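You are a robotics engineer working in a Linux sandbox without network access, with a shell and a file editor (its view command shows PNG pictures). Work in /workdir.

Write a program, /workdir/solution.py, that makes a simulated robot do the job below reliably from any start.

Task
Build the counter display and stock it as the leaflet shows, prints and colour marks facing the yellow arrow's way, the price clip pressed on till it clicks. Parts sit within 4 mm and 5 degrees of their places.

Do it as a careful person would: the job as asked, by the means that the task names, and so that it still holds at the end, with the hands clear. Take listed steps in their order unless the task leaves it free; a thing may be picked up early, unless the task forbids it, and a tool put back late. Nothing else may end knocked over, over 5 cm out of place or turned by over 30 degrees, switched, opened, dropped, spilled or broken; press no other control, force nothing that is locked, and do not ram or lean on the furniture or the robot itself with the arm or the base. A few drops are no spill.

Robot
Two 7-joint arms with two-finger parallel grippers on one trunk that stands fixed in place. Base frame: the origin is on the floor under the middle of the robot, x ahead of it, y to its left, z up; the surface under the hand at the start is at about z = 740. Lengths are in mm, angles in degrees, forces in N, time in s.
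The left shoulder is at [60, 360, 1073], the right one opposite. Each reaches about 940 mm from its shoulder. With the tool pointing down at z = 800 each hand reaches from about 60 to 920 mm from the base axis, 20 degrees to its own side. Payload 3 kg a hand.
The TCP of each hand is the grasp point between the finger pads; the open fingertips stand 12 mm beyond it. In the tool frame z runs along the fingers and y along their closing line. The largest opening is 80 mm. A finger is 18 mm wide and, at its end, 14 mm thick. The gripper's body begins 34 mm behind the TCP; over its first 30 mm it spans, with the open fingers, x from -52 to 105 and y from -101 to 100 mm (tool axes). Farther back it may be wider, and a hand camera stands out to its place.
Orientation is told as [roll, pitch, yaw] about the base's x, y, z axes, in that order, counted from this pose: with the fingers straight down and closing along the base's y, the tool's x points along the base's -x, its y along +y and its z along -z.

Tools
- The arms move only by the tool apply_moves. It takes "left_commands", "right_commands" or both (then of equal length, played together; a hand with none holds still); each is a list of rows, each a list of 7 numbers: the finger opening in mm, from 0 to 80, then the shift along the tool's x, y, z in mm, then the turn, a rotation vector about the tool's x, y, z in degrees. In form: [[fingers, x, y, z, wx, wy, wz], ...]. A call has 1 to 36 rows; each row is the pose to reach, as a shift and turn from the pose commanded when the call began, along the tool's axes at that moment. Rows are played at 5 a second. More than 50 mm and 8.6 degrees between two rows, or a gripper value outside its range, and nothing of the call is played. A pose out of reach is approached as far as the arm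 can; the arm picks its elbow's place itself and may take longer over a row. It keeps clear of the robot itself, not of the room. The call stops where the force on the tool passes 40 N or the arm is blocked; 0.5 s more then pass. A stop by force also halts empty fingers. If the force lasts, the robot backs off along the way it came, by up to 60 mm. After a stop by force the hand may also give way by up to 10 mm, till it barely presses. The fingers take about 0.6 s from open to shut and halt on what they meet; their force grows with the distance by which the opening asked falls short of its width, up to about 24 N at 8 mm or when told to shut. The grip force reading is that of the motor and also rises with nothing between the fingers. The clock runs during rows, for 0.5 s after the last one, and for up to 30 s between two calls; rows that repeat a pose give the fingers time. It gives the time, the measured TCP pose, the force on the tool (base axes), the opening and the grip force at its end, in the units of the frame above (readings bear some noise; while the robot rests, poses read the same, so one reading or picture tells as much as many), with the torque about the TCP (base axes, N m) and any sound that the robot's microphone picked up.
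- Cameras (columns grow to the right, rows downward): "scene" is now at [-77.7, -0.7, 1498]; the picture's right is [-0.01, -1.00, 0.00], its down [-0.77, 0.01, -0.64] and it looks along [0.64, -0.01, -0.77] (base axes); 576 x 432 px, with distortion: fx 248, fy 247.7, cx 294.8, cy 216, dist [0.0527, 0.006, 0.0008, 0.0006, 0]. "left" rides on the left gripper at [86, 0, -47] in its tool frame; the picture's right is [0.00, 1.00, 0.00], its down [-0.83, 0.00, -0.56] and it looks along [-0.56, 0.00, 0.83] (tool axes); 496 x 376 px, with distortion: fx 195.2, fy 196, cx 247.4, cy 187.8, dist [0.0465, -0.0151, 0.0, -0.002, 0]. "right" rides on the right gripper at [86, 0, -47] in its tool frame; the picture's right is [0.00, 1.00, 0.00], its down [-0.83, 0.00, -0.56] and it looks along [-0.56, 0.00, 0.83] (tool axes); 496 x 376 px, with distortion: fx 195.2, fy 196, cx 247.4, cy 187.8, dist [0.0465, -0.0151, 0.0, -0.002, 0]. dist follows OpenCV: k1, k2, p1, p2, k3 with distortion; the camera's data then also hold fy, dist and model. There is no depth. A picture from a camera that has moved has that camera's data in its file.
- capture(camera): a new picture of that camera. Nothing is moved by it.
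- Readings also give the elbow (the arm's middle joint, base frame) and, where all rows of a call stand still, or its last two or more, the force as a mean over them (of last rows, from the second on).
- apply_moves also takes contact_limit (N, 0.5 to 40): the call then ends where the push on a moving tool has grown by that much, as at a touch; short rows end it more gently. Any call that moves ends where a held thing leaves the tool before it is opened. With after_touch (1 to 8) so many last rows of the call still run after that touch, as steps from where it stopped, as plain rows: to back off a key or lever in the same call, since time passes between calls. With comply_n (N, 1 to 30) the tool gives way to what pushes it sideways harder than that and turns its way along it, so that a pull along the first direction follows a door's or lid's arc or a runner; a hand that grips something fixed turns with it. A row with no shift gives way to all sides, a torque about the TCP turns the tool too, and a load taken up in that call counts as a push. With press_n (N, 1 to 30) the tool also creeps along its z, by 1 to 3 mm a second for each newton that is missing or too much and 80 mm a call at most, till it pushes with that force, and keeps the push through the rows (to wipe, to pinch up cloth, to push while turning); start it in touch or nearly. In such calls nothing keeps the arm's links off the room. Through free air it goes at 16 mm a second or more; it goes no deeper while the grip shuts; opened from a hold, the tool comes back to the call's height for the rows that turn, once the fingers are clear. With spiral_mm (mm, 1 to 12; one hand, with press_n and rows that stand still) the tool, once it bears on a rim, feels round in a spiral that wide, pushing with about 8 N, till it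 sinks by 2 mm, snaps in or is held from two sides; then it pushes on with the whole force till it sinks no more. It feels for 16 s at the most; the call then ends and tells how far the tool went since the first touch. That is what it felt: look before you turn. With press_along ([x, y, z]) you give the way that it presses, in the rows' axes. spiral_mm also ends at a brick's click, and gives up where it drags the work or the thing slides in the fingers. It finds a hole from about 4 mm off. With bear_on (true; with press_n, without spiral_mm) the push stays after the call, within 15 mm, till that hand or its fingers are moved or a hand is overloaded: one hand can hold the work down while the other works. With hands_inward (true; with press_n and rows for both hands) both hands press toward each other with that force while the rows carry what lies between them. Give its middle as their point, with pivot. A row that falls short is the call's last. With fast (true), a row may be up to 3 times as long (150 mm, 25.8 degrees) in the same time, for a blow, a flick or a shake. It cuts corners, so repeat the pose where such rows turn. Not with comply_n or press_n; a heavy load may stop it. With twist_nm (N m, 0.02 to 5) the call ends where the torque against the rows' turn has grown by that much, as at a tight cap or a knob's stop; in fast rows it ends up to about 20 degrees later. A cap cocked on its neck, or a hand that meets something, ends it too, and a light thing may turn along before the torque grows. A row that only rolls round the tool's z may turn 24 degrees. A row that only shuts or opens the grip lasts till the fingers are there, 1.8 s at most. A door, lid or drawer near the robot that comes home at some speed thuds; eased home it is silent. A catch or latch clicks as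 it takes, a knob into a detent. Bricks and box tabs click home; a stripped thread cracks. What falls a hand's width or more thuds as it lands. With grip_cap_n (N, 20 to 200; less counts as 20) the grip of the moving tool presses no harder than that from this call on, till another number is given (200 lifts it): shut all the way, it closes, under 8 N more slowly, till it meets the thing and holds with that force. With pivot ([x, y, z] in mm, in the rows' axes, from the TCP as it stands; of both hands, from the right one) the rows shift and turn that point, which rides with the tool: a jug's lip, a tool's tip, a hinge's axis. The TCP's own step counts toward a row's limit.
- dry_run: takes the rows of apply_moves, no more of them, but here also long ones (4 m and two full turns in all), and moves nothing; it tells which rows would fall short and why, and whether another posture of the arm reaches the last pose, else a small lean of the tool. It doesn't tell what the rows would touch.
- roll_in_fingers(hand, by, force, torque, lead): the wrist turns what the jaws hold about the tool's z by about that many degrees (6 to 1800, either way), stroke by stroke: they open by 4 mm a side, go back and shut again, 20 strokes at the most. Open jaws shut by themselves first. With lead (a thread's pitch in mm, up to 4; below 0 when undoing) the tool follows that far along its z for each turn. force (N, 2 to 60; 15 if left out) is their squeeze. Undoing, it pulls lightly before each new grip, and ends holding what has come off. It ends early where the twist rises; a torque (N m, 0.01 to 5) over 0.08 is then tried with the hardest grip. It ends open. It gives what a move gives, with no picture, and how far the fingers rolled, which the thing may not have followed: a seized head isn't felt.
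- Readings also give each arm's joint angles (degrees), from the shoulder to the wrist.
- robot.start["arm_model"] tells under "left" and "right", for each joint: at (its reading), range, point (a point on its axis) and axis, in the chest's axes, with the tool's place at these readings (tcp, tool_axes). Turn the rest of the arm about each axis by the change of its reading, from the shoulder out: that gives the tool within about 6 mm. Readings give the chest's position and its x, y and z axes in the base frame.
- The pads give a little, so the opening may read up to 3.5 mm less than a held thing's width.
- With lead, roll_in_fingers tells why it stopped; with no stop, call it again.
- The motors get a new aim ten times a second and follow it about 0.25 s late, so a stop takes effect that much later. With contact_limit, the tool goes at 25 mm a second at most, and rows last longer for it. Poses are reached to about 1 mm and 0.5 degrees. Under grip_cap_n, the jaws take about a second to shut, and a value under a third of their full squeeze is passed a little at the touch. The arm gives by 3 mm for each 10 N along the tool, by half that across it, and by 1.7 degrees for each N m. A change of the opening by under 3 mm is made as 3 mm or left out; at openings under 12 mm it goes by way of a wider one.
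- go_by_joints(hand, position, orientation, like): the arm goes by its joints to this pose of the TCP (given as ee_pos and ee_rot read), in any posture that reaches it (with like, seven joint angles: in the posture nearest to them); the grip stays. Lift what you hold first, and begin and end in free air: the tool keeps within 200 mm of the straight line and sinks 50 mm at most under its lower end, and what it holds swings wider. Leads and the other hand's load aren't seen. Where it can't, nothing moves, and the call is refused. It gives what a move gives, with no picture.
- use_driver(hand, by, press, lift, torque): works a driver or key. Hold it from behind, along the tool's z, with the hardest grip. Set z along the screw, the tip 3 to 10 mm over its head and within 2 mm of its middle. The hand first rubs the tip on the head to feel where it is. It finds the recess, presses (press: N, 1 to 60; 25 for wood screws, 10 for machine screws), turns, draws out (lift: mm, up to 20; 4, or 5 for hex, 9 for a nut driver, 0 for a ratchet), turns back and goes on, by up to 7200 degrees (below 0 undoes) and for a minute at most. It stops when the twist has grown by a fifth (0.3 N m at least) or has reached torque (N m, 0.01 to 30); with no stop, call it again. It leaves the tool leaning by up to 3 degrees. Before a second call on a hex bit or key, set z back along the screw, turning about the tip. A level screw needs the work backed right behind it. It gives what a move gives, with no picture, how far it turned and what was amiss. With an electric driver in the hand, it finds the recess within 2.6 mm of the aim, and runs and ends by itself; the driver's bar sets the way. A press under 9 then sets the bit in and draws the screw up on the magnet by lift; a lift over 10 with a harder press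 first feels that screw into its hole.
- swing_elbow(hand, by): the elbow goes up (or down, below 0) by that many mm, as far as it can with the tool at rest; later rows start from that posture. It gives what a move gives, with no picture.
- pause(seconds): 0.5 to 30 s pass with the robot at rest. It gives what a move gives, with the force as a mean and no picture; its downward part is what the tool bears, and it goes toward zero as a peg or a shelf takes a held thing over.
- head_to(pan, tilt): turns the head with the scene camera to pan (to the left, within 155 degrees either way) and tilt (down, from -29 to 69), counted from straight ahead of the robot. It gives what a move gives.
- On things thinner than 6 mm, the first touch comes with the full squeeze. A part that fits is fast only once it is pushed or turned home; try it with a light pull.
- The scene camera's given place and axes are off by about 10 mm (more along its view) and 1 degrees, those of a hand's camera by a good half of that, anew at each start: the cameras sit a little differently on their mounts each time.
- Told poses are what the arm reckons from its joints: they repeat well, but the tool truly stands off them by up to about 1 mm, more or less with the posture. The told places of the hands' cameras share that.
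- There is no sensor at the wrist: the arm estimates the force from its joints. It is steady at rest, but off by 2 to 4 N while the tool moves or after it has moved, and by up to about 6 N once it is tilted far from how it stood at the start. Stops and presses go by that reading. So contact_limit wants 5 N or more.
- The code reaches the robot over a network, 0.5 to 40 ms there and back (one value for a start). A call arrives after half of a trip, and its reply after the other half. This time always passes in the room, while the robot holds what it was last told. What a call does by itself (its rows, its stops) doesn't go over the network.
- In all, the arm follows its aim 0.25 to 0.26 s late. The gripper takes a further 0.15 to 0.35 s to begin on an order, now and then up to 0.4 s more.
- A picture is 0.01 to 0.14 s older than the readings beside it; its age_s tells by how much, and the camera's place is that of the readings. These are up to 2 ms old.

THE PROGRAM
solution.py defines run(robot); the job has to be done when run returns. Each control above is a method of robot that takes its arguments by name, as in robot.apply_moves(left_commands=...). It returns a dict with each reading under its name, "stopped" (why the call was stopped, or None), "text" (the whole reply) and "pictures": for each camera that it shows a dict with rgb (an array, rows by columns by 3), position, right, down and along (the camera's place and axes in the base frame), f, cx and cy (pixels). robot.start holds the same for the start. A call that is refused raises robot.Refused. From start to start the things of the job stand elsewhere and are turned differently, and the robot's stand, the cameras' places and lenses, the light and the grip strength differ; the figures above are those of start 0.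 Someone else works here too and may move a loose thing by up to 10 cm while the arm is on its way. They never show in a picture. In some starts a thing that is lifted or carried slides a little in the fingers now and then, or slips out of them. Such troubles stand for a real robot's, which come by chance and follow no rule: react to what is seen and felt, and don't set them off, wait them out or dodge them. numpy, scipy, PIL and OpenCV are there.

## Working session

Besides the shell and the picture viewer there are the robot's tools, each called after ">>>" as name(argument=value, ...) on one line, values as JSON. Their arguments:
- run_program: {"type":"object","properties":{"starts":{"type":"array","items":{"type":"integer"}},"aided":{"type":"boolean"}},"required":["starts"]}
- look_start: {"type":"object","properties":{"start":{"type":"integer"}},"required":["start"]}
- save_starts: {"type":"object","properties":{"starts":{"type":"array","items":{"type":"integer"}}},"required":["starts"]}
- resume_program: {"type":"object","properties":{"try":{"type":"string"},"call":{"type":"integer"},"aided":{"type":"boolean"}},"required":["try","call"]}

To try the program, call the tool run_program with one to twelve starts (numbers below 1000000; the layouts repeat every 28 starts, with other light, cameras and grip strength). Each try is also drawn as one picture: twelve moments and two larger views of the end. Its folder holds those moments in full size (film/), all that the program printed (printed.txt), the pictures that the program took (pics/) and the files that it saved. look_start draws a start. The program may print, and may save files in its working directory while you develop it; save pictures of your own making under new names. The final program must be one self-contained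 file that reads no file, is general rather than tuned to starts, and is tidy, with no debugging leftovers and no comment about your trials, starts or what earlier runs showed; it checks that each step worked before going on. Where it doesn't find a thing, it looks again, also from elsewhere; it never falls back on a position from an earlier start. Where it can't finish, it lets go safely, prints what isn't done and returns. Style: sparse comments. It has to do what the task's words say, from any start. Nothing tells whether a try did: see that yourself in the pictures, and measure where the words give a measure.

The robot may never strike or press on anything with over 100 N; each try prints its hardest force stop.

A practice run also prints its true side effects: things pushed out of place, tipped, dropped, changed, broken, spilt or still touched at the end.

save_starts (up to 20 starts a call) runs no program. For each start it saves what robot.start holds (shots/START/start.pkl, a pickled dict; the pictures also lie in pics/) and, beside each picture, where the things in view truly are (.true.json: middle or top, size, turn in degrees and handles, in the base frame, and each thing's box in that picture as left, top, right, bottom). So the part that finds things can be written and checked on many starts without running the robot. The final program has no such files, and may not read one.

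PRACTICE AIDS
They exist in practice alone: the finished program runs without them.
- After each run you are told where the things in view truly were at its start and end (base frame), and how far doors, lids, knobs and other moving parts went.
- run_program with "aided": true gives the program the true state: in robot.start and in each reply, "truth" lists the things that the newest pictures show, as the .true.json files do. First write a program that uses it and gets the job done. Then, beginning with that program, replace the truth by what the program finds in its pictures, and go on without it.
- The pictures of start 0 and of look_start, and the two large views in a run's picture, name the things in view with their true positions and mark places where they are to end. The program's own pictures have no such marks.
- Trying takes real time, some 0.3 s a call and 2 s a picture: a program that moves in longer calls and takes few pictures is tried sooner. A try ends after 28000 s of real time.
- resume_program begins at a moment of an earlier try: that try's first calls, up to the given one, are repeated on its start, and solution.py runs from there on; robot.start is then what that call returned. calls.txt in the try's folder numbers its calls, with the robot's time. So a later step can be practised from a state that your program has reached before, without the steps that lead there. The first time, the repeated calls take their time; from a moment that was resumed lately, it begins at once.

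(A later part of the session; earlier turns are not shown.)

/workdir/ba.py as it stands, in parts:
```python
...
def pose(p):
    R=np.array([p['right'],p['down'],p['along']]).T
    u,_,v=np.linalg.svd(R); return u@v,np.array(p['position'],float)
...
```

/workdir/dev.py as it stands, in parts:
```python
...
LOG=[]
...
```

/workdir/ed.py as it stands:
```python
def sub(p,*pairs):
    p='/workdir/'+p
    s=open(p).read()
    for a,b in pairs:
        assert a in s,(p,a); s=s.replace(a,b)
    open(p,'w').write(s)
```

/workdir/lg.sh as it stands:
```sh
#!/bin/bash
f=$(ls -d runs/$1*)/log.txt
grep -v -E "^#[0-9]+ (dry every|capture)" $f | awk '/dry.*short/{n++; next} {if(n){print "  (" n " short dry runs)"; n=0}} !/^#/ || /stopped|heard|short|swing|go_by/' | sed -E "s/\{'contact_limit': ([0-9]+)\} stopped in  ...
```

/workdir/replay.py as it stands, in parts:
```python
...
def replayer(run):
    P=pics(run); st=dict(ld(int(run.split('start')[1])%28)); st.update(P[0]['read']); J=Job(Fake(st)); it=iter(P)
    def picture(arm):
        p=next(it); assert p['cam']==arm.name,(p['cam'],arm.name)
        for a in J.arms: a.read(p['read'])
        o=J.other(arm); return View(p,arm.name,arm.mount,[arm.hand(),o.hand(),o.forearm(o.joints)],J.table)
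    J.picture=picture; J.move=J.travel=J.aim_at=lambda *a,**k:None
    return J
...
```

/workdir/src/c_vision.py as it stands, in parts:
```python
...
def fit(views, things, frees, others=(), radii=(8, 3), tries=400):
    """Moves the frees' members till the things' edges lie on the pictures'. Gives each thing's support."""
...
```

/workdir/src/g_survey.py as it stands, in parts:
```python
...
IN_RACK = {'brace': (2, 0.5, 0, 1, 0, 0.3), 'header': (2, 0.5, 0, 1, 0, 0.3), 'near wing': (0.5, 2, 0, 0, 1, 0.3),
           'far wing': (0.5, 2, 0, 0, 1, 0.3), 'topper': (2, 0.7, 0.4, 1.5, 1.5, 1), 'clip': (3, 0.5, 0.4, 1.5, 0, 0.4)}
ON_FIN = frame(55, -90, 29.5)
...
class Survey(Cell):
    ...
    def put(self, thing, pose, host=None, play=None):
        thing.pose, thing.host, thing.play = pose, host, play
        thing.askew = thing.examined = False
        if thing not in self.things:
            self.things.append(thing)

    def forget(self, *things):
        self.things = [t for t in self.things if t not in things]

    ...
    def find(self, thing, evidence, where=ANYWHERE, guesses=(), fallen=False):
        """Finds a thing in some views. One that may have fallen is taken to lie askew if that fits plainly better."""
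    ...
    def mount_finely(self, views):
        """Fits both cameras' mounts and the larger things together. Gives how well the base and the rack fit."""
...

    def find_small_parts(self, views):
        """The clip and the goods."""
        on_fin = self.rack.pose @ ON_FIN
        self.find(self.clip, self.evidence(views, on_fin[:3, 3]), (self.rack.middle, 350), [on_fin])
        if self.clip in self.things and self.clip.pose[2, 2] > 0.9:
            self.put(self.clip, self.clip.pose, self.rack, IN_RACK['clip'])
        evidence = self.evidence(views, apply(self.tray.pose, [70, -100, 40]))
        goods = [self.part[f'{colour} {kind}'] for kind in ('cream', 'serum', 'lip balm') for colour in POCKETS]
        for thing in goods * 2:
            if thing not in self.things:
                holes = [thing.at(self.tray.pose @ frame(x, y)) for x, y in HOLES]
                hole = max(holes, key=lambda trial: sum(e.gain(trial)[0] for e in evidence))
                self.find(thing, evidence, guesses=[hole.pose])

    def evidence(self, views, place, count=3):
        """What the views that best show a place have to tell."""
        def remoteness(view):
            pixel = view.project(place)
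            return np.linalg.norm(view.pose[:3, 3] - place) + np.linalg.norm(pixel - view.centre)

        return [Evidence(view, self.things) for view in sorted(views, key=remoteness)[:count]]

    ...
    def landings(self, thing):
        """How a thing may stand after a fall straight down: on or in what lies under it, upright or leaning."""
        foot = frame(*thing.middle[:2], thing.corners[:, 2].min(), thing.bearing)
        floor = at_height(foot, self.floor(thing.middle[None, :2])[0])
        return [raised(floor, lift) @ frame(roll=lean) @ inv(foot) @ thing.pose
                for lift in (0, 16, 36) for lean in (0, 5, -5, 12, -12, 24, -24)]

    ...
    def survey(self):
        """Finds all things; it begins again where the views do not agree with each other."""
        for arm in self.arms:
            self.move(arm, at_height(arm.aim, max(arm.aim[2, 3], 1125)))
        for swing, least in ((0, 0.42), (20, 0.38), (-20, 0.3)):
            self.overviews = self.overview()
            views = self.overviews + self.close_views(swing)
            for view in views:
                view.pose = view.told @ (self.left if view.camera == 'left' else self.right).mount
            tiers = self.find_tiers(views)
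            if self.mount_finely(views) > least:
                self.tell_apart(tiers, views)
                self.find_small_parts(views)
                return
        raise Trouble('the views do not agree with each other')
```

```bash
cd /workdir && python - <<'E'
from ed import sub
sub('src/g_survey.py',('''    def find_small_parts(self, views):
        """The clip and the goods."""
        on_fin = self.rack.pose @ ON_FIN
        self.find(self.clip, self.evidence(views, on_fin[:3, 3]), (self.rack.middle, 350), [on_fin])
        if self.clip in self.things and self.clip.pose[2, 2] > 0.9:
            self.put(self.clip, self.clip.pose, self.rack, IN_RACK['clip'])
        evidence''','''    def find_clip(self, views):
        """It hangs on the rack's fin or lies near by, where it may lean on something."""
        clip, on_fin = self.clip, self.rack.pose @ ON_FIN
        if not self.find(clip, self.evidence(views, on_fin[:3, 3]), (self.rack.middle, 350), [on_fin]):
            return
        if clip.pose[2, 2] > 0.9:
            self.put(clip, clip.pose, self.rack, IN_RACK['clip'])
        else:
            self.forget(clip)
            self.find(clip, self.evidence(views, clip.middle), (clip.middle, 100), self.landings(clip), True)

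    def find_goods(self, views):
        evidence'''),('''                self.find_small_parts(views)
''','''                self.find_clip(views)
                self.find_goods(views)
'''))
E
./lg.sh 048_start150 190 | awk '/== step 13/{f=1} f' | grep -v "held still\|cross\|sight\|search\|turns\|tumbled" | head -90
```

```text
== step 13 pink lip balm call 539
 plan pink lip balm left 8.8 (0.0 0.0 61.0 | -90.0 40.0 0.0) of 2
 recheck pink lip balm 0.40 [-0.1 -1. 0. 0. 0. -0.1]
 MOVED the pink lip balm is not where it was
 found pink lip balm 948 0.65 0.63 (273.2 -149.3 749.0 | -90.8 0.0 0.0) 
 found pink lip balm 2472 0.69 0.66 (273.3 -148.6 749.0 | -90.0 0.0 0.0) 
 plan pink lip balm left 8.8 (0.0 0.0 61.0 | -90.0 40.0 0.0) of 2
 recheck pink lip balm 0.33 [ 0.6 -1.2 0. 0. 0. -0. ]
 MOVED the pink lip balm is not where it was
 found pink lip balm 1052 0.66 0.67 (273.4 -149.6 749.0 | -89.8 0.0 0.0) 
 found pink lip balm 2553 0.69 0.68 (273.2 -148.7 749.0 | -90.1 0.0 0.0) 
 plan pink lip balm left 8.8 (0.0 0.0 61.0 | -90.0 40.0 0.0) of 2
 recheck pink lip balm 0.39 [ 1. -1.2 0. 0. 0. 0.1]
 MOVED the pink lip balm is not where it was
 found pink lip balm 1014 0.65 0.64 (273.4 -149.4 749.0 | -88.2 0.0 0.0) 
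 found pink lip balm 2593 0.70 0.70 (273.4 -148.6 749.0 | -90.1 0.0 0.0) 
 plan pink lip balm left 8.8 (0.0 0.0 61.0 | -90.0 40.0 0.0) of 2
 recheck pink lip balm 0.65 [0.7 3.2 0. 0. 0. 0.1]
#618 apply l t1033 n13 [346.2, 206.6, 846.7] [-179.7, 39.3, 0.0] w 21.3 F [-2.3, -0.7, 1.2] cl8 STOP row 12
 lowered pink lip balm left 0.2
 sits pink lip balm [0.4 0. 0.4 0.1 0.2 0.1]
 placed pink lip balm 0.59/57
 sits pink lip balm [0.6 0.4 1.5 0.2 0.1 0.2]
== step 14 green lip balm call 626
 (4 short dry runs)
 WORK FREE left [346.5 206.4 896.8] [-179.8 39.3 0. ] [22. 25.] [ 9.3 -19.6 16.9 169.8 -120. 13.1 -35.6]
 WORK FREE left [305. 266.5 925.3] [-185.4 28.7 -2.9] [25. 25.] [ -21.9 -37.9 32.1 172.9 -126.6 -17.9 -43.6]
 (1 short dry runs)
 WORK FREE left [325.7 292.2 992.3] [-186.2 35.5 -2.9] [25. 25.] [ -21.1 -46.6 20.9 169.2 -136.5 -24.5 -42. ]
 (1 short dry runs)
 WORK FREE left [ 324.3 344.5 1043.8] [-187. 33.9 -7.6] [25. 25.] [ -23.6 -48.4 15.7 161.6 -154.8 -32.7 -31.3]
 WORK FREE left [ 334.6 305.9 1114.9] [-187.5 49.9 -9.5] [25. 25.] [ -20.5 -62.3 18.9 159.6 -150.4 -32.2 -24.6]
 (9 short dry runs)
 WORK FREE left [ 360. 335.9 1138.6] [-190.1 45.9 -4.8] [25. 25.] [ -8.7 -48.6 4. 150.9 -163.6 -32.7 -23. ]
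 (4 short dry runs)
 plan green lip balm right 4.1 (0.0 0.0 67.5 | 90.0 -9.0 0.0) of 23
 recheck green lip balm 0.82 [-0.9 0.4 0. 0. 0. 0.1]
 (8 short dry runs)
#677 swing l t1082 n0 [360.2, 335.8, 1138.6] [169.8, 45.8, -4.9] w 36.1 F [-1.8, -0.9, 0.9] {'hand': 'left', 'by': 200} 
 (12 short dry runs)
 WORK FREE left [ 360. 335.9 1138.6] [-190.1 45.9 -4.8] [25. 24.7] [ -8.7 -48.6 3.9 150.9 -163.5 -32.8 -23.2]
 (16 short dry runs)
#706 swing l t1084 n0 [360.2, 335.8, 1138.5] [169.8, 45.8, -4.9] w 36.1 F [-1.7, -0.9, 0.9] {'hand': 'left', 'by': 200} 
 (12 short dry runs)
 WORK FREE left [ 360. 335.9 1138.6] [-190.1 45.9 -4.8] [25. 24.7] [ -8.7 -48.6 3.9 150.9 -163.5 -32.8 -23.2]
 (16 short dry runs)
#735 swing l t1086 n0 [360.2, 335.8, 1138.6] [169.8, 45.8, -4.9] w 36.1 F [-1.7, -0.9, 1.0] {'hand': 'left', 'by': 200} 
 (12 short dry runs)
 WORK FREE left [ 360. 335.9 1138.6] [-190.1 45.9 -4.8] [25. 24.7] [ -8.7 -48.6 3.9 150.9 -163.5 -32.8 -23.2]
 (16 short dry runs)
#764 swing l t1088 n0 [360.2, 335.8, 1138.6] [169.8, 45.8, -4.9] w 36.1 F [-1.7, -1.0, 0.9] {'hand': 'left', 'by': 200} 
 (12 short dry runs)
 WORK FREE left [ 360. 335.9 1138.6] [-190.1 45.9 -4.8] [25. 24.7] [ -8.7 -48.6 3.9 150.9 -163.5 -32.8 -23.2]
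 (8 short dry runs)
 no watcher
 lowered green lip balm left 0.1
 sits green lip balm [0.7 0.4 1.4 0.5 0. 0.1]
 placed green lip balm 0.78/132
 sits green lip balm [0.7 0.2 0.9 0. 0.1 0. ]
== step 15 yellow lip balm call 795
 (16 short dry runs)
 WORK FREE left [ 360. 335.9 1138.6] [-190.1 45.9 -4.8] [25. 25.] [ -8.8 -48.5 3.9 150.8 -163.5 -32.7 -23.2]
 (4 short dry runs)
 plan yellow lip balm right 9.3 (0.0 0.0 61.0 | 180.0 -50.0 0.0) of 78
 recheck yellow lip balm 0.61 [1.7 0.7 0. 0. 0. 0. ]
#831 apply r t1132 n13 [369.7, -398.2, 800.9] [-135.0, -49.0, 0.5] w 21.3 F [-0.2, 0.2, -0.6] cl6 STOP row 8
 set down yellow lip balm left -1.1
 (4 short dry runs)
 (4 short dry runs)
 WORK FREE left [ 360. 335.9 1138.6] [-190.1 45.9 -4.8] [25. 25.] [ -8.8 -48.5 3.9 150.9 -163.4 -32.8 -23.3]
 (4 short dry runs)
 plan yellow lip balm right 2.4 (0.0 0.0 61.0 | 90.0 -18.0 0.0) of 19
 recheck yellow lip balm 0.70 [-0. -0.3 0. 0. 0. 0.6]
 (8 short dry runs)
#870 swing l t1167 n0 [360.6, 335.7, 1138.5] [169.8, 45.8, -4.9] w 36.1 F [-0.9, -1.2, -0.6] {'hand': 'left', 'by': 200} 
 (12 short dry runs)
 WORK FREE left [ 360. 335.9 1138.6] [-190.1 45.9 -4.8] [25. 25.] [ -8.9 -48.5 4. 150.9 -163.4 -32.8 -23.4]
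 (16 short dry runs)
#899 swing l t1169 n0 [360.6, 335.7, 1138.5] [169.8, 45.8, -4.9] w 36.1 F [-0.8, -1.1, -0.5] {'hand': 'left', 'by': 200} 
 (12 short dry runs)
 WORK FREE left [ 360. 335.9 1138.6] [-190.1 45.9 -4.8] [25. 25.] [ -8.9 -48.5 4. 150.9 -163.4 -32.8 -23.4]
 (16 short dry runs)
#928 swing l t1171 n0 [360.6, 335.7, 1138.5] [169.8, 45.8, -4.9] w 36.1 F [-0.8, -1.0, -0.6] {'hand': 'left', 'by': 200} 
 (12 short dry runs)
 WORK FREE left [ 360. 335.9 1138.6] [-190.1 45.9 -4.8] [25. 25.] [ -8.9 -48.5 4. 150.9 -163.4 -32.8 -23.4]
 (16 short dry runs)
#957 swing l t1174 n0 [360.6, 335.7, 1138.5] [169.8, 45.8, -4.9] w 36.1 F [-0.9, -1.1, -0.6] {'hand': 'left', 'by': 200} 
 (12 short dry runs)
 WORK FREE left [ 360. 335.9 1138.6] [-190.1 45.9 -4.8] [25. 25.] [ -8.9 -48.5 4. 150.9 -163.4 -32.8 -23.4]
 (8 short dry runs)
```

```bash
cd /workdir && cat src/e_arm.py src/f_cell.py
```

```text
# ---------------------------------------------------------------- the arms

CAMERA = np.array([86.0, 0.0, -47.0])
CAMERA_DIP = 56.0


class Arm:
    """One arm: its kinematics, its latest readings and what it holds."""

    def __init__(self, name, start):
        self.name, self.side = name, 1 if name == 'left' else -1
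        model = start['arm_model'][name]
        chest, rest = np.eye(4), np.eye(4)
        chest[:3, :3], chest[:3, 3] = np.array(start['chest axes']).T, start['chest position']
        rest[:3, :3], rest[:3, 3] = np.array(model['tool_axes']).T, model['tcp']
        self.rest, self.zero = chest @ rest, np.array(model['at'])
        self.points, self.axes = apply(chest, model['point']), np.array(model['axis']) @ chest[:3, :3].T
        self.axes /= np.linalg.norm(self.axes, axis=1)[:, None]
        self.cross = np.cross(np.eye(3), self.axes[:, None])
        self.low, self.high = np.array(model['range']).T
        self.shoulder = self.points[0]
        self.mount = np.eye(4)
        self.held = self.grip = self.width = None
        self.misses = []
        self.asked = min(80.0, start[f'{name}_grip_width'])
        self.read(start)
        self.aim, self.moves = self.pose, 0
        self.camera = inv(self.pose) @ camera_pose(start['pictures'][name])

    def read(self, reply):
        self.settle(tool(*reply[f'{self.name}_ee_pos'], *reply[f'{self.name}_ee_rot'][::-1]))
        self.joints = np.array(reply[f'{self.name}_joint angles'], float)
        self.opening = reply[f'{self.name}_grip_width']
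        self.force = np.array(reply[f'{self.name}_wrist_force'], float)

    @property
    def wound(self):
        """How far the upper arm is twisted."""
        return abs(self.joints[2])

    def settle(self, pose):
        self.pose = pose
        if self.held:
            self.held.pose = pose @ self.grip

    def release(self):
        thing, self.held = self.held, None
        thing.shape = thing.usual
        return thing

    def hand(self, pose=None, opening=None):
        opening = self.opening if opening is None else opening
        return Thing(self.name, hand_shape(round(opening)), self.pose if pose is None else pose)

    def links(self, joints):
        """The tool's pose and each joint's point and axis."""
        angle = np.radians(joints - self.zero)[:, None, None]
        turns = np.tile(np.eye(4), (7, 1, 1))
        turns[:, :3, :3] += np.sin(angle) * self.cross + (1 - np.cos(angle)) * self.cross @ self.cross
        turns[:, :3, 3] = self.points - (turns[:, :3, :3] @ self.points[..., None])[..., 0]
        for i in range(1, 7):
            turns[i] = turns[i - 1] @ turns[i]
        spin = turns[:, :3, :3]
        return (turns[6] @ self.rest, (spin @ self.points[..., None])[..., 0] + turns[:, :3, 3],
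                (spin @ self.axes[..., None])[..., 0])

    def forearm(self, joints):
        _, points, axes = self.links(joints)
        along = points[4] - points[3]
        across = np.cross(axes[5], along) * self.side
        turn = np.c_[along, np.cross(across, along), across]
        pose = frame(*points[4])
        pose[:3, :3] = turn / np.linalg.norm(turn, axis=0)
        return Thing('forearm', forearm_shape(), pose)

    def angles(self, pose):
        """Yaw, pitch and roll of a hand pose, with the yaw wound as the last joint can take it."""
        turn = pose @ DOWN
        yaw, pitch, roll = heading(turn[:, 0]), heading([np.hypot(*turn[:2, 0]), -turn[2, 0]]), heading(turn[2, 2:0:-1])
        middle = heading(apply(pose, [0, 0, -150]) - self.shoulder) - 45 * self.side
        return np.array([middle + wrap(yaw - middle), pitch, roll])

    def posture(self, pose):
        """Joint angles that reach the pose with the elbow up, or None, and how strained they are."""
        ahead = heading(apply(pose, [0, 0, -150]) - self.shoulder)
        joints = np.array([-self.side * ahead, 15, 0, 110, 0, 60, self.side * (self.angles(pose)[0] - ahead)], float)
        for _ in range(40):
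            now, points, axes = self.links(joints)
            error = np.r_[(pose[:3, 3] - now[:3, 3]) / 300,
                          cv2.Rodrigues(pose[:3, :3] @ now[:3, :3].T)[0].ravel()]
            near = np.exp((self.low - joints) / 9), np.exp((joints - self.high) / 9)
            if np.abs(error).max() < 0.002:
                return joints, float((near[0] + near[1]).sum() * 4 + (joints[2] / 70) ** 2 + (joints[4] / 110) ** 2)
            jacobian = np.r_[np.cross(axes, now[:3, 3] - points).T / 300, axes.T]
            ease = 1 / (1 + 12 * (near[0] + near[1]))
            inverse = (jacobian * ease).T @ np.linalg.inv((jacobian * ease) @ jacobian.T + 1e-3 * np.eye(6))
            wish = 0.25 * (near[0] - near[1]) - 0.2 * np.radians(joints) * [0, 0, 1, 0, 0, 0, 0]
            step = np.degrees(inverse @ (error - jacobian @ wish) + wish)
            joints = np.clip(joints + step * min(1, 25 / np.abs(step).max()), self.low + 3, self.high - 3)
        return None, np.inf

    def eased(self, pose):
        """A pose, leant toward the shoulder as far as it takes to reach it."""
        ahead = frame(*pose[:3, 3], heading(pose[:3, 3] - self.shoulder))
        leant = (ahead @ frame(pitch=-lean) @ inv(ahead) @ pose for lean in (0, 8, 16, 24, 32))
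        return next((option for option in leant if self.posture(option)[1] < 2.5), pose)

    def steps(self, poses, length, turn):
        """The way through some poses, cut into steps no longer than these."""
        out = []
        for start, end in zip(poses, poses[1:]):
            first, last = self.angles(start), self.angles(end)
            count = int(np.ceil(max(np.linalg.norm(end[:3, 3] - start[:3, 3]) / length,
                                    np.abs(last - first).sum() / turn, 1e-3)))
            out += [tool(*(start[:3, 3] + s * (end[:3, 3] - start[:3, 3])), *(first + s * (last - first)))
                    for s in np.arange(1, count + 1) / count]
        return out


def watching(target, distance, azimuth, dip):
    """The hand pose whose camera looks at the target."""
    pose = tool(0, 0, 0, azimuth, dip - CAMERA_DIP)
    return shifted(pose, target - distance * frame(0, 0, 0, azimuth, dip)[:3, 0] - apply(pose, CAMERA))


# ---------------------------------------------------------------- moving about

class Trouble(Exception):
    """A step can't go on as planned."""


class Moved(Exception):
    """A thing is not where it was thought to be."""

    def __init__(self, thing, how):
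        super().__init__(f'the {thing.name} {how}')
        self.thing = thing


class Cell:
    """The robot, the things known to be around it, and ways of moving among them."""

    def __init__(self, robot):
        self.robot = robot
        self.left, self.right = self.arms = [Arm(name, robot.start) for name in ('left', 'right')]
        self.things = []
        self.sounds = []
        self.table = ConvexHull(rectangle(200, 1000, -750, 750))
        edge = max(600, *(arm.pose[0, 3] for arm in self.arms)) - 410
        self.bench = Thing('bench', bench_shape(), frame(edge, -200, TABLE))

    def other(self, arm):
        return self.right if arm is self.left else self.left

    def note(self, reply):
        self.sounds += [line for line in reply['text'].split('\n') if line.startswith('heard')]
        for arm in self.arms:
            arm.read(reply)
        return reply['stopped']

    def rows(self, arm, poses):
        rows, last = [], np.zeros(3)
        for pose in poses:
            row = untwist(inv(arm.aim) @ pose)
            around = row[3:] * (1 - 360 / max(np.linalg.norm(row[3:]), 1e-6))
            last = min(row[3:], around, key=lambda turn: np.linalg.norm(turn - last))
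            rows.append([float(v) for v in (arm.asked, *row[:3], *last)])
        return {f'{arm.name}_commands': rows}

    def move(self, arm, *poses, step=45.0, rest=1, bearing=False, **options):
        """Goes straight from pose to pose. Gives why it stopped, if it did."""
        way = []
        for start, end in zip([arm.aim, *poses], poses):
            way += arm.steps([start, end], step, 8.0) + [end] * rest
        while way:
            count = sum(1 for _ in itertools.takewhile(lambda pose: apart(arm.aim, pose)[1] < 150, way[:36]))
            part, way = way[:count], way[count:]
            stopped = self.note(self.robot.apply_moves(**self.rows(arm, part), **options))
            shift, turn = apart(part[-1], arm.pose)
            if not stopped and not bearing and (shift > 4 or turn > 2.5):
                stopped = 'fell short'
            # The pose commanded is not told, so it is tracked, and in free air drawn toward the pose measured.
            if stopped:
                arm.aim, arm.moves = arm.pose, 0
            else:
                arm.moves += not bearing
                arm.aim = part[-1] if bearing else between(part[-1], arm.pose, max(0.2, 1 / arm.moves))
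            if stopped and arm.held:
                self.note(self.robot.pause(seconds=0.5))
            self.check_grip()
            if stopped:
                return stopped
        return None

    def check_grip(self):
        for arm in self.arms:
            if arm.held and arm.opening < max(0.45 * arm.width, arm.width - 7):
                raise Moved(arm.release(), 'has left the fingers')

    def fingers(self, arm, opening):
        arm.asked = opening
        self.note(self.robot.apply_moves(**self.rows(arm, [arm.aim] * 2)))

    def in_reach(self, arm, poses):
        way = arm.steps([arm.aim, *poses], 2000, 70)
        try:
            return 'fall short' not in self.robot.dry_run(**self.rows(arm, way[:36]))['text']
        except self.robot.Refused:
            return False

    def obstacles(self, *without):
        return blocks_of([self.bench] + [t for t in self.things if t not in without])

    def around(self, arm, *without):
        """All that an arm has to keep clear of."""
        other = self.other(arm)
        things = [t for t in self.things if t not in (arm.held, other.held, *without)]
        return blocks_of([self.bench, *things, *self.body(other)])

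    def body(self, arm):
        return [arm.hand(), arm.forearm(arm.joints)] + [arm.held] * bool(arm.held)

    def clearance(self, arm, poses, obstacles, opening=None, load=None, enough=-np.inf):
        """The least gap of a hand and its load, a (thing, grip), on the way through some poses."""
        least, skip = np.inf, 0
        for pose in [poses[0], *arm.steps(poses, 5.0, 2.0)]:
            skip -= 1
            if skip < 0:
                moving = [arm.hand(pose, opening)] + ([load[0].at(pose @ load[1])] if load else [])
                gap = gap_between(blocks_of(moving), obstacles)
                least, skip = min(least, gap), int((gap - 12) / 8)
                if least < enough:
                    break
        return least

    def elbow_room(self, arm, joints):
        return gap_between(blocks_of([arm.forearm(joints)]), self.obstacles(arm.held))

    def routes(self, arm, start, goal, obstacles, opening=None, load=None):
        """Free ways between two poses: straight, or up, across and down, or else grown at random from both ends."""
        def free(need, *poses):
            return self.clearance(arm, poses, obstacles, opening, load, need) >= need

        def passable(*way):
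            postures = (arm.posture(pose)[0] for pose in arm.steps([way[0], *way], 70, 35))
            return free(14, *way) and all(joints is not None and self.elbow_room(arm, joints) > 5 for joints in postures)

        def rises(end, need, lowest):
            ups = (arm.eased(at_height(end, height)) for height in np.arange(lowest, 1290, 18))
            return itertools.takewhile(lambda up: free(min(3, need), end, up), ups)

        first, last = (self.clearance(arm, [end], obstacles, opening, load) - 0.6 for end in (start, goal))
        need = min(14, first, last)
        if (need > 7 or apart(start, goal)[0] < 25) and free(need, start, goal):
            yield [goal]
        lowest = max(start[2, 3], goal[2, 3]) + 5
        for up, over in zip(rises(start, first, lowest), rises(goal, last, lowest)):
            middle = arm.steps([up, over], np.linalg.norm((up - over)[:3, 3]) / 1.9 + 1, 400)[0]
            out = (middle[:3, 3] - arm.shoulder) * [1, 1, 0]
            for way in ([up, over], [up, shifted(middle, out * (480 / np.linalg.norm(out) - 1)), over]):
                if passable(*way):
                    yield [*way, goal]
        random = np.random.default_rng(0)
        trees = [[[end]] + [[end, up] for up in rises(end, need, end[2, 3] + 20)]
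                 for end, need in ((start, first), (goal, last))]
        for side in (0, 1) * 120:
            way = trees[side][random.integers(len(trees[side]))]
            pose = tool(*random.normal(way[-1][:3, 3], (110, 110, 50)),
                        *random.normal(arm.angles(way[-1]) * [1, 0.6, 0.3], (35, 10, 0)))
            if pose[0, 3] > 280 and passable(way[-1], pose):
                trees[side].append([*way, pose])
                mate = min(trees[1 - side], key=lambda other: np.dot(apart(other[-1], pose), (1, 2)))
                if passable(pose, mate[-1]):
                    yield [*way, pose, *mate[::-1]][::1 - 2 * side][1:]

    def go(self, arm, goal, **options):
        """Takes a hand, with what it holds, to a pose by a free way. Gives whether it got there."""
        load = arm.held and (arm.held, arm.grip)
        for way in itertools.islice(self.routes(arm, arm.aim, goal, self.around(arm), load=load), 4):
            if self.in_reach(arm, way):
                stopped = self.move(arm, *way, **options)
                if stopped and stopped != 'fell short':
                    raise Trouble(f'the {arm.name} hand was stopped on its way: {stopped}')
                return not stopped
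        return False

    def travel(self, arm, goal, **options):
        """Goes to a pose; if need be the other hand gives way, the elbow rises, or the hand sets out from elsewhere."""
        self.make_room(arm, [goal])
        if self.go(arm, goal, **options):
            return
        afresh = self.work_free if arm.held else self.park
        for remedy, which in ((self.park, self.other(arm)), (self.raise_elbow, arm), (afresh, arm)):
            remedy(which)
            if self.go(arm, goal, **options):
                return
        raise Trouble(f'there is no free way for the {arm.name} hand')

    def work_free(self, arm):
        """Takes a hand that is hemmed in or wedged up and outward, by whatever small moves it can make."""
        other, load = self.other(arm), arm.held and (arm.held, arm.grip)
        around = self.obstacles(arm.held, other.held), blocks_of(self.body(other))
        random = np.random.default_rng(0)

        def gaps(*poses):
            return np.minimum([self.clearance(arm, poses, obstacles, load=load) for obstacles in around], 25)

        def worth(pose):
            return 2 * gaps(pose).sum() + min(pose[2, 3], 1150) + 0.4 * pose[1, 3] * arm.side

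        for _ in range(20):
            here, needs = arm.aim, np.minimum(gaps(arm.aim) - 1, 10)
            log('  WORK FREE',arm.name,here[:3,3],arm.angles(here),gaps(here),arm.joints)
            if here[2, 3] > 1120 and needs.min() == 10:
                return
            poses = [tool(*random.normal(here[:3, 3], 30), *random.normal(arm.angles(here) * [1, 0.9, 0.9], (15, 8, 3)))
                     for _ in range(80)]
            step = next((pose for pose in sorted(poses, key=worth, reverse=True)
                         if (gaps(here, pose) > needs).all() and self.in_reach(arm, [pose])), None)
            if step is None:
                return
            self.move(arm, step, rest=0, contact_limit=10)

    def swing_out(self, arm):
        """Takes a hand with its load up and round to its own side."""
        about = frame(*arm.shoulder[:2])
        turn = frame(yaw=35 * arm.side - heading(arm.aim[:3, 3] - arm.shoulder))
        self.travel(arm, arm.eased(about @ turn @ inv(about) @ at_height(arm.aim, 1100)))

    def raise_elbow(self, arm):
        try:
            self.note(self.robot.swing_elbow(hand=arm.name, by=200))
        except self.robot.Refused:
            pass

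    def gap_to_other(self, arm, poses):
        """How near a hand, its load and its forearm come to the other arm in these poses."""
        mine = [arm.hand(pose, 80) for pose in poses] + [arm.held.at(pose @ arm.grip) for pose in poses if arm.held]
        mine += [arm.forearm(joints) for joints, _ in map(arm.posture, poses) if joints is not None]
        return gap_between(blocks_of(mine), blocks_of(self.body(self.other(arm))))

    def make_room(self, arm, poses):
        if self.gap_to_other(arm, poses) < 18:
            self.park(self.other(arm))

    def park(self, arm, first=True):
        """Takes an empty hand out of the way, if need be after the other, and straightens its arm's posture."""
        goal = tool(430, 570 * arm.side, 1140)
        if arm.held:
            return
        if apart(arm.aim, goal)[0] > 10 and not self.go(arm, goal):
            if first:
                self.park(self.other(arm), False)
            if not (first and self.go(arm, goal)):
                self.work_free(arm)
                self.go(arm, goal)
        if arm.pose[2, 3] > 1100 and arm.wound > 35:
            try:
                self.note(self.robot.go_by_joints(hand=arm.name, position=goal[:3, 3].tolist(), orientation=[0, 0, 0],
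                                                  like=arm.posture(goal)[0].tolist()))
                arm.aim, arm.moves = arm.pose, 0
            except self.robot.Refused:
                pass

    def picture(self, arm):
        picture = self.robot.capture(camera=arm.name)['pictures'][arm.name]
        other = self.other(arm)
        arm.settle(camera_pose(picture) @ inv(arm.camera))
        return View(picture, arm.name, arm.mount, [arm.hand(), other.hand(), other.forearm(other.joints)], self.table)

    def viewpoints(self, arm, points, distance, azimuth=None, dip=55, either=False, extra=(), keep_off=()):
        """Free hand poses that show these points, the best first. Extra things count as being there."""
        target = (points.min(0) + points.max(0)) / 2
        extra = list(extra)
        there = [t for t in self.things if t.name not in [e.name for e in extra]] + extra
        obstacles = blocks_of([self.bench, *there, *keep_off])
        options = []
        for turn, down, far in itertools.product(range(0, 360, 15), (20, 30, 42, 55, 68, 80), (1.0, 1.2, 1.45, 1.75, 2.1)):
            off = 0 if azimuth is None else abs(wrap(turn - azimuth))
            off = min(off, 180 - off) if either else off
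            options.append(((off / 45) ** 2 + ((down - dip) / 30) ** 2 + 2.5 * (far - 1), turn, down, far))
        found = []
        for cost, turn, down, far in sorted(options):
            if len(found) > 5 and cost > found[2][0]:
                break
            pose = watching(target, distance * far, turn, down)
            joints, strain = arm.posture(pose)
            hand = arm.hand(pose, 80)
            if strain > 2 or gap_between(blocks_of([hand, arm.forearm(joints)]), obstacles) < 22:
                continue
            eye = apply(pose, CAMERA)
            span = np.linalg.norm(points - eye, axis=1)
            rays = (points - eye) / span[:, None]
            local = rays @ frame(0, 0, 0, turn, down)[:3, :3]
            shown = (abs(local[:, 1:]) < local[:, :1] * [1.15, 0.87]).all(1)
            shown &= cast(eye, rays, [*there, hand])[0] > span - 5
            found.append((cost + strain + 7 * (1 - shown.mean()) + apart(arm.aim, pose)[1] / 400, pose))
            found.sort(key=lambda option: option[0])
        return [pose for _, pose in found]

    def aim_at(self, arm, points, distance, **wishes):
        """Takes a hand to a good place for a picture of these points."""
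        if arm.wound > 70:
            self.park(arm)
        for pose in self.viewpoints(arm, np.asarray(points), distance, **wishes)[:4]:
            try:
                self.travel(arm, pose, rest=2)
            except Trouble:
                continue
            if arm.asked < 80:
                self.fingers(arm, 80)
            return
        raise Trouble(f'the {arm.name} hand finds no place to look from')

    def look(self, arm, points, distance, **wishes):
        self.aim_at(arm, points, distance, **wishes)
        return self.picture(arm)
```

```bash
cd /workdir && ./lg.sh 048_start150 170 | grep "mount\|^tray\|plan\|recheck\|found\|sight\|placed" | awk '/plan pink lip/{n++} n<2' | cut -c1-150 | sed -n '1,200p' | grep -v "found" | awk '/sight/{if(last)next; last=1; print; next}{last=0; print}' | head -70
```

```text
mount left [-0.7 2.4 -6.3 -0.4 0. -1. 8.3 3.7 1.5] 1.5
mount right [ 1.9 -0.3 15.9 0.3 -0.2 0.3 2.5 -2.5 -1.9] 3.0
mount left [ 3.6 -1.6 -7.2 -0.8 -0.7 0.6] [ 4.4 -3.9 -0.9 -0.4 -0.8 1.6]
mount right [ 1.9 1.1 16. 0.3 -0.3 0.2] [ 0. 1.4 0. -0. -0.1 -0.1]
tray 0.62 base 0.54 rack 0.58 brace 0.44 header 0.49 near wing 0.48 far wing 0.66 topper 0.51 cream tier 0.68 lip balm tier 0.69 serum tier 0.77 (398.
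 plan clip right 10.9 (0.0 18.9 -13.6 | 90.0 78.0 -0.0) of 18
 recheck clip 0.74 [ 0.8 0. 2. 0. -0.5 -0. ]
 plan clip left 5.2 (46.0 12.7 -7.2 | 165.0 0.0 90.0) of 17
 recheck clip 0.72 [ 4.1 0. 1.6 -0. -0.2 -0. ]
 sight clip [-5. 0.1 0.4 -0.5 -0.1 -0.5] clip 0.63/148
 placed clip 0.78/134
 plan near wing left 1.0 (0.0 63.5 187.0 | 90.0 15.0 0.0) of 24
 recheck near wing 0.44 [-1.1 0.7 -0. -0. 0.1 0. ]
 sight near wing [ 1.1 1.2 0. 0.1 -0. 0.4] near wi 0.63/583 base 0.46/1492
 placed near wing 0.43/114
 plan far wing left 0.7 (0.0 63.5 187.0 | 90.0 15.0 0.0) of 24
 recheck far wing 0.40 [-0.2 0.2 0. -0. 0.5 -0.2]
 sight far wing [ 0.1 1.1 0.6 0. -0. 0.3] far win 0.73/491 base 0.44/859
 placed far wing 0.36/123
 plan header left 13.9 (40.0 0.0 86.0 | 0.0 15.0 0.0) of 104
 recheck header 0.51 [ 1.6 0.3 -0. 0.5 0. 0.1]
 plan brace left 12.6 (75.0 0.0 54.0 | 180.0 0.0 0.0) of 1
 recheck brace 0.46 [ 2.3 -1. -0. 0.4 0. -0. ]
 sight brace [ 1.3 1. -0.2 0.6 0.2 0.1] brace 0.56/258 base 0.37/693 near wi 0.41/74 far win 0.47/610
 placed brace 0.39/213
 plan lip balm tier right 2.3 (0.0 0.0 23.5 | 180.0 0.0 0.0) of 19
 recheck lip balm tier 0.77 [ 1.4 0.7 0. 0. 0. -0.2]
 sight lip balm tier [-0.2 1.6 -0. -1. 0.1 0.2] lip bal 0.79/717 base 0.39/333 near wi 0.42/233 far win 0.45/185
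 placed lip balm tier 0.75/621
 plan serum tier right 1.1 (0.0 0.0 23.5 | 180.0 0.0 0.0) of 43
 recheck serum tier 0.86 [ 1.6 0.4 0. 0. 0. -0.2]
 sight serum tier [-0.1 1.6 0.2 -1. 0.1 0.2] serum t 0.69/719 base 0.38/250 near wi 0.40/149 far win 0.43/136
 placed serum tier 0.86/558
 plan cream tier left 22.4 (-33.0 0.0 24.0 | 90.0 0.0 0.0) of 92
 recheck cream tier 0.71 [-0.7 -4.5 0. 0. 0. -0.1]
 sight cream tier [-1.4 1.1 0.8 0.2 0.3 -0.1] cream t 0.73/622
 plan cream tier left 1.0 (0.0 0.0 23.5 | 0.0 15.0 0.0) of 25
 recheck cream tier 0.85 [0.1 2.2 0. 0. 0. 0.1]
 sight cream tier [0.1 1. 0. 0.5 0.1 0.1] cream t 0.78/602 base 0.34/267 near wi 0.42/72 far win 0.43/71
 placed cream tier 0.74/570
 plan pink cream left 2.7 (0.0 0.0 73.0 | 0.0 0.0 0.0) of 95
 recheck pink cream 0.76 [-3.5 -0.9 0. 0. 0. 0. ]
 sight pink cream [-0.8 1. 0.8 0.1 0.2 0.3] pink cr 0.66/173 base 0.39/321 cream t 0.76/501 lip bal 0.79/212 serum t 0.80/207
 placed pink cream 0.71/85
 plan green cream left 0.8 (0.0 0.0 73.0 | 0.0 0.0 0.0) of 78
 recheck green cream 0.61 [-2.4 3.2 0. 0. 0. 0.1]
 sight green cream [-1.3 1. 0.8 0.4 -0.1 0.3] green c 0.75/164 base 0.42/394 cream t 0.73/376 lip bal 0.78/244 serum t 0.82/281
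 placed green cream 0.81/76
 plan yellow cream left 1.2 (0.0 0.0 73.0 | 0.0 0.0 0.0) of 114
 recheck yellow cream 0.67 [-2.3 3.3 0. 0. 0. 0.1]
 sight yellow cream [-1.1 0.9 0.8 0.6 0.2 -0. ] yellow 0.51/171 base 0.37/232 cream t 0.63/385 lip bal 0.78/495 serum t 0.71/471
 placed yellow cream 0.72/93
 plan pink serum left 3.4 (0.0 0.0 70.5 | 0.0 0.0 0.0) of 44
 recheck pink serum 0.57 [ 1.2 -4.6 0. 0. 0. 0. ]
 sight pink serum [ 0.1 0.7 0.9 -0. -0.7 -0. ] pink se 0.62/87 base 0.25/149 cream t 0.69/558 lip bal 0.79/361 serum t 0.74/433
 placed pink serum 0.54/31
 plan green serum right 2.4 (0.0 0.0 70.5 | 0.0 -18.0 0.0) of 32
 recheck green serum 0.52 [-2.1 -3.6 0. 0. 0. -0. ]
 sight green serum [ 0.2 1.2 0.4 0.2 -0.9 -0.1] green s 0.51/213 base 0.29/332 cream t 0.62/409 lip bal 0.72/485 serum t 0.64/655
 placed green serum 0.63/139
 plan yellow serum left 1.5 (0.0 0.0 70.5 | 0.0 0.0 0.0) of 45
 recheck yellow serum 0.54 [-4.1 -0.9 0. 0. 0. -0. ]
 sight yellow serum [ 0.4 0.5 0.7 0.2 -0.8 0. ] yellow 0.46/106 base 0.25/295 cream t 0.66/313 lip bal 0.67/173 serum t 0.63/104
 placed yellow serum 0.41/13
 plan pink lip balm left 8.8 (0.0 0.0 61.0 | -90.0 40.0 0.0) of 2
 recheck pink lip balm 0.40 [-0.1 -1. 0. 0. 0. -0.1]
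```

```bash
cd /workdir && cat > t57.py <<'E'
from replay import *
import sys
for run in sys.argv[1:]:
    J=replayer(run); LOG.clear(); keep={}
    def tell(tiers,views): keep['v']=views; raise Stop
    J.tell_apart=tell
    try: J.survey()
    except Stop: pass
    views=keep['v']
    def show():
        for l in LOG:
            if l.startswith(('mount','tray')): print('  ',l[:60] if l.startswith('tray') and 0 else l.replace('near wing','nw').replace('far wing','fw').replace(' tier',''))
        LOG.clear()
    print(run); show()
    for k in range(3):
        for view in views: view.pose=view.told@getattr(J,view.camera).mount
        J.mount_finely(views); show()
    print([round(float(fit([v],[J.base],[],J.things,(2.5,),0)[J.base][0]),2) for v in views])
E
python t57.py 048_start150 048_start149 2>&1 | tail -50; sed -n 203,262p src/c_vision.py
```

```text
048_start150
   mount left [-0.69  2.37 -6.3  -0.42  0.01 -1.    8.27  3.65  1.48] 1.5
   mount right [ 1.85 -0.28 15.94  0.27 -0.21  0.28  2.5  -2.54 -1.85] 3.0
   mount left [ 3.62 -1.58 -7.21 -0.84 -0.75  0.64] [ 4.38 -3.88 -0.93 -0.41 -0.77  1.64]
   mount right [ 1.87  1.14 15.96  0.27 -0.32  0.2 ] [ 0.03  1.42  0.02  0.   -0.11 -0.08]
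   tray 0.62 base 0.54 rack 0.58 brace 0.45 header 0.49 nw 0.48 fw 0.65 topper 0.51 cream 0.68 lip balm 0.69 serum 0.77 (398.5 140.0 740.0 | yaw -89.98 p 0.00 r 0.00)
   mount left [ 3.01 -0.27 -6.6  -0.85 -0.77  0.7 ] [-0.59  1.31  0.64 -0.01 -0.02  0.06]
   mount right [ 1.21  2.49 16.79  0.24 -0.28  0.3 ] [-0.65  1.36  0.82 -0.03  0.04  0.1 ]
   tray 0.66 base 0.56 rack 0.64 brace 0.47 header 0.50 nw 0.48 fw 0.65 topper 0.62 cream 0.79 lip balm 0.76 serum 0.81 (400.5 140.1 740.0 | yaw -90.05 p 0.00 r 0.00)
   mount left [ 2.97 -0.21 -6.56 -0.85 -0.77  0.7 ] [-0.03  0.06  0.03  0.01  0.   -0.  ]
   mount right [ 1.19  2.53 16.81  0.24 -0.27  0.29] [-0.02  0.04  0.02  0.    0.   -0.  ]
   tray 0.66 base 0.56 rack 0.64 brace 0.47 header 0.50 nw 0.48 fw 0.65 topper 0.62 cream 0.79 lip balm 0.76 serum 0.81 (400.5 140.1 740.0 | yaw -90.05 p 0.00 r 0.00)
   mount left [ 2.97 -0.21 -6.56 -0.84 -0.77  0.7 ] [-0.  0.  0.  0.  0.  0.]
   mount right [ 1.19  2.53 16.81  0.24 -0.27  0.29] [0. 0. 0. 0. 0. 0.]
   tray 0.66 base 0.56 rack 0.64 brace 0.47 header 0.50 nw 0.48 fw 0.65 topper 0.62 cream 0.79 lip balm 0.76 serum 0.81 (400.5 140.1 740.0 | yaw -90.05 p 0.00 r 0.00)
[0.53, 0.63, 0.43, 0.64, 0.53, 0.51, 0.58, 0.61, 0.68, 0.59, 0.51, 0.69, 0.53, 0.57]
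048_start149
   mount left [ 0.89 -0.11  1.59 -0.04 -0.15  0.12  0.36  0.26 -0.19] 2.2
   mount right [ 2.94 -1.01  8.45  0.41  0.21 -0.7  -0.15 -0.03  0.21] 1.4
   mount left [ 0.17 -0.74  1.62 -0.12  0.    0.19] [-0.72 -0.62  0.03 -0.07  0.15  0.06]
   mount right [ 3.46 -1.1   8.27  0.33  0.06 -0.53] [ 0.52 -0.09 -0.17 -0.08 -0.15  0.17]
   tray 0.73 base 0.60 rack 0.55 brace 0.57 header 0.59 nw 0.54 fw 0.70 topper 0.61 cream 0.81 lip balm 0.79 serum 0.80 (423.0 36.3 740.0 | yaw 12.88 p 0.00 r 0.00)
   mount left [ 0.18 -0.74  1.6  -0.12  0.    0.19] [ 0.01 -0.   -0.02 -0.   -0.   -0.  ]
   mount right [ 3.46 -1.1   8.26  0.33  0.06 -0.53] [ 0.   -0.   -0.01 -0.   -0.    0.  ]
   tray 0.73 base 0.60 rack 0.55 brace 0.58 header 0.60 nw 0.54 fw 0.70 topper 0.61 cream 0.81 lip balm 0.79 serum 0.80 (423.0 36.3 740.0 | yaw 12.88 p 0.00 r 0.00)
   mount left [ 0.18 -0.74  1.6  -0.12  0.    0.19] [-0. -0. -0. -0.  0. -0.]
   mount right [ 3.46 -1.11  8.26  0.33  0.06 -0.53] [-0. -0.  0. -0.  0. -0.]
   tray 0.73 base 0.60 rack 0.56 brace 0.58 header 0.60 nw 0.54 fw 0.70 topper 0.61 cream 0.81 lip balm 0.79 serum 0.80 (423.0 36.3 740.0 | yaw 12.88 p 0.00 r 0.00)
   mount left [ 0.18 -0.74  1.6  -0.12  0.    0.19] [ 0.  0. -0.  0.  0. -0.]
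   mount right [ 3.46 -1.1   8.26  0.33  0.06 -0.53] [-0.  0. -0.  0. -0. -0.]
   tray 0.73 base 0.60 rack 0.56 brace 0.58 header 0.60 nw 0.54 fw 0.70 topper 0.61 cream 0.81 lip balm 0.79 serum 0.80 (423.0 36.3 740.0 | yaw 12.88 p 0.00 r 0.00)
[0.73, 0.67, 0.61, 0.52, 0.55, 0.5, 0.73, 0.74, 0.55, 0.55, 0.56, 0.74, 0.69, 0.67]
def fit(views, things, frees, others=(), radii=(8, 3), tries=400):
    """Moves the frees' members till the things' edges lie on the pictures'. Gives each thing's support."""
    others = [t for t in others if t not in things]
    first = {m: m.pose for m in [*views, *things, *(m for f in frees for m in f.members)]}
    slots = np.cumsum([0] + [len(f.axes) for f in frees])
    sigma = np.concatenate([f.sigma for f in frees] + [[]])

    def pose_of(member, state):
        pose = first[member]
        for free, start in zip(frees, slots):
            if member in free.members:
                value = np.zeros(6)
                value[free.axes] = (state * sigma)[start:start + len(free.axes)]
                pose = free.move(pose, value)
        return pose

    def slopes(edges, state):
        out = np.zeros((len(edges.owner), len(state)))
        for number in np.unique(edges.owner):
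            rows, thing = np.flatnonzero(edges.owner == number), things[number]
            for free, start in zip(frees, slots):
                if thing in free.members or edges.view in free.members:
                    for k in range(start, start + len(free.axes)):
                        nudged = state.copy()
                        nudged[k] += 0.02 / sigma[k]
                        pixels = edges.view.project(apply(pose_of(thing, nudged), edges.local[rows]),
                                                    pose_of(edges.view, nudged))
                        out[rows, k] = ((pixels - edges.pixels[rows]) * edges.normal[rows]).sum(1) * sigma[k] / 0.02
        return out

    state = np.zeros(len(sigma))
    for stage, radius in enumerate(radii):
        sets = [Edges(view, things, others, radius, 5 if radius > 6 else 3.5) for view in views]
        strength, place = np.vstack([e.strength for e in sets]), np.vstack([e.place for e in sets])
        jacobian = np.vstack([slopes(e, state) for e in sets])
        starts = [np.zeros(len(state))]
        if stage == 0 and tries and len(state) and len(strength):
            starts += promising(jacobian, strength, tries)
        step, match, information = max((settle(jacobian, strength, place, state, s, radius) for s in starts),
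                                       key=lambda r: r[1].sum() - 2 * ((state + r[0]) ** 2).sum())
        state = state + step
        for member in first:
            member.pose = pose_of(member, state)
    spread = np.sqrt(np.diag(np.linalg.inv(information))) * sigma
    for free, start in zip(frees, slots):
        free.value[free.axes] = (state * sigma)[start:start + len(free.axes)]
        free.spread[free.axes] = spread[start:start + len(free.axes)]
    owner = np.concatenate([e.owner for e in sets])
    return {t: (match[owner == i].sum() / ((owner == i).sum() + 3), int((owner == i).sum()))
            for i, t in enumerate(things)}


def crosswise(views, things, others):
    """The support of the edges that run along the first thing's x or along its y, whichever is less."""
    sets = [Edges(view, things, [t for t in others if t not in things], 2.5) for view in views]
    match = np.concatenate([(e.strength * np.exp(-0.5 * (e.place / 0.8) ** 2)).max(1, initial=0) for e in sets])
    runs = (np.vstack([e.along for e in sets]) @ things[0].pose[:3, :2]) ** 2
    return ((match @ runs + 10) / (runs.sum(0) + 20)).min()
```

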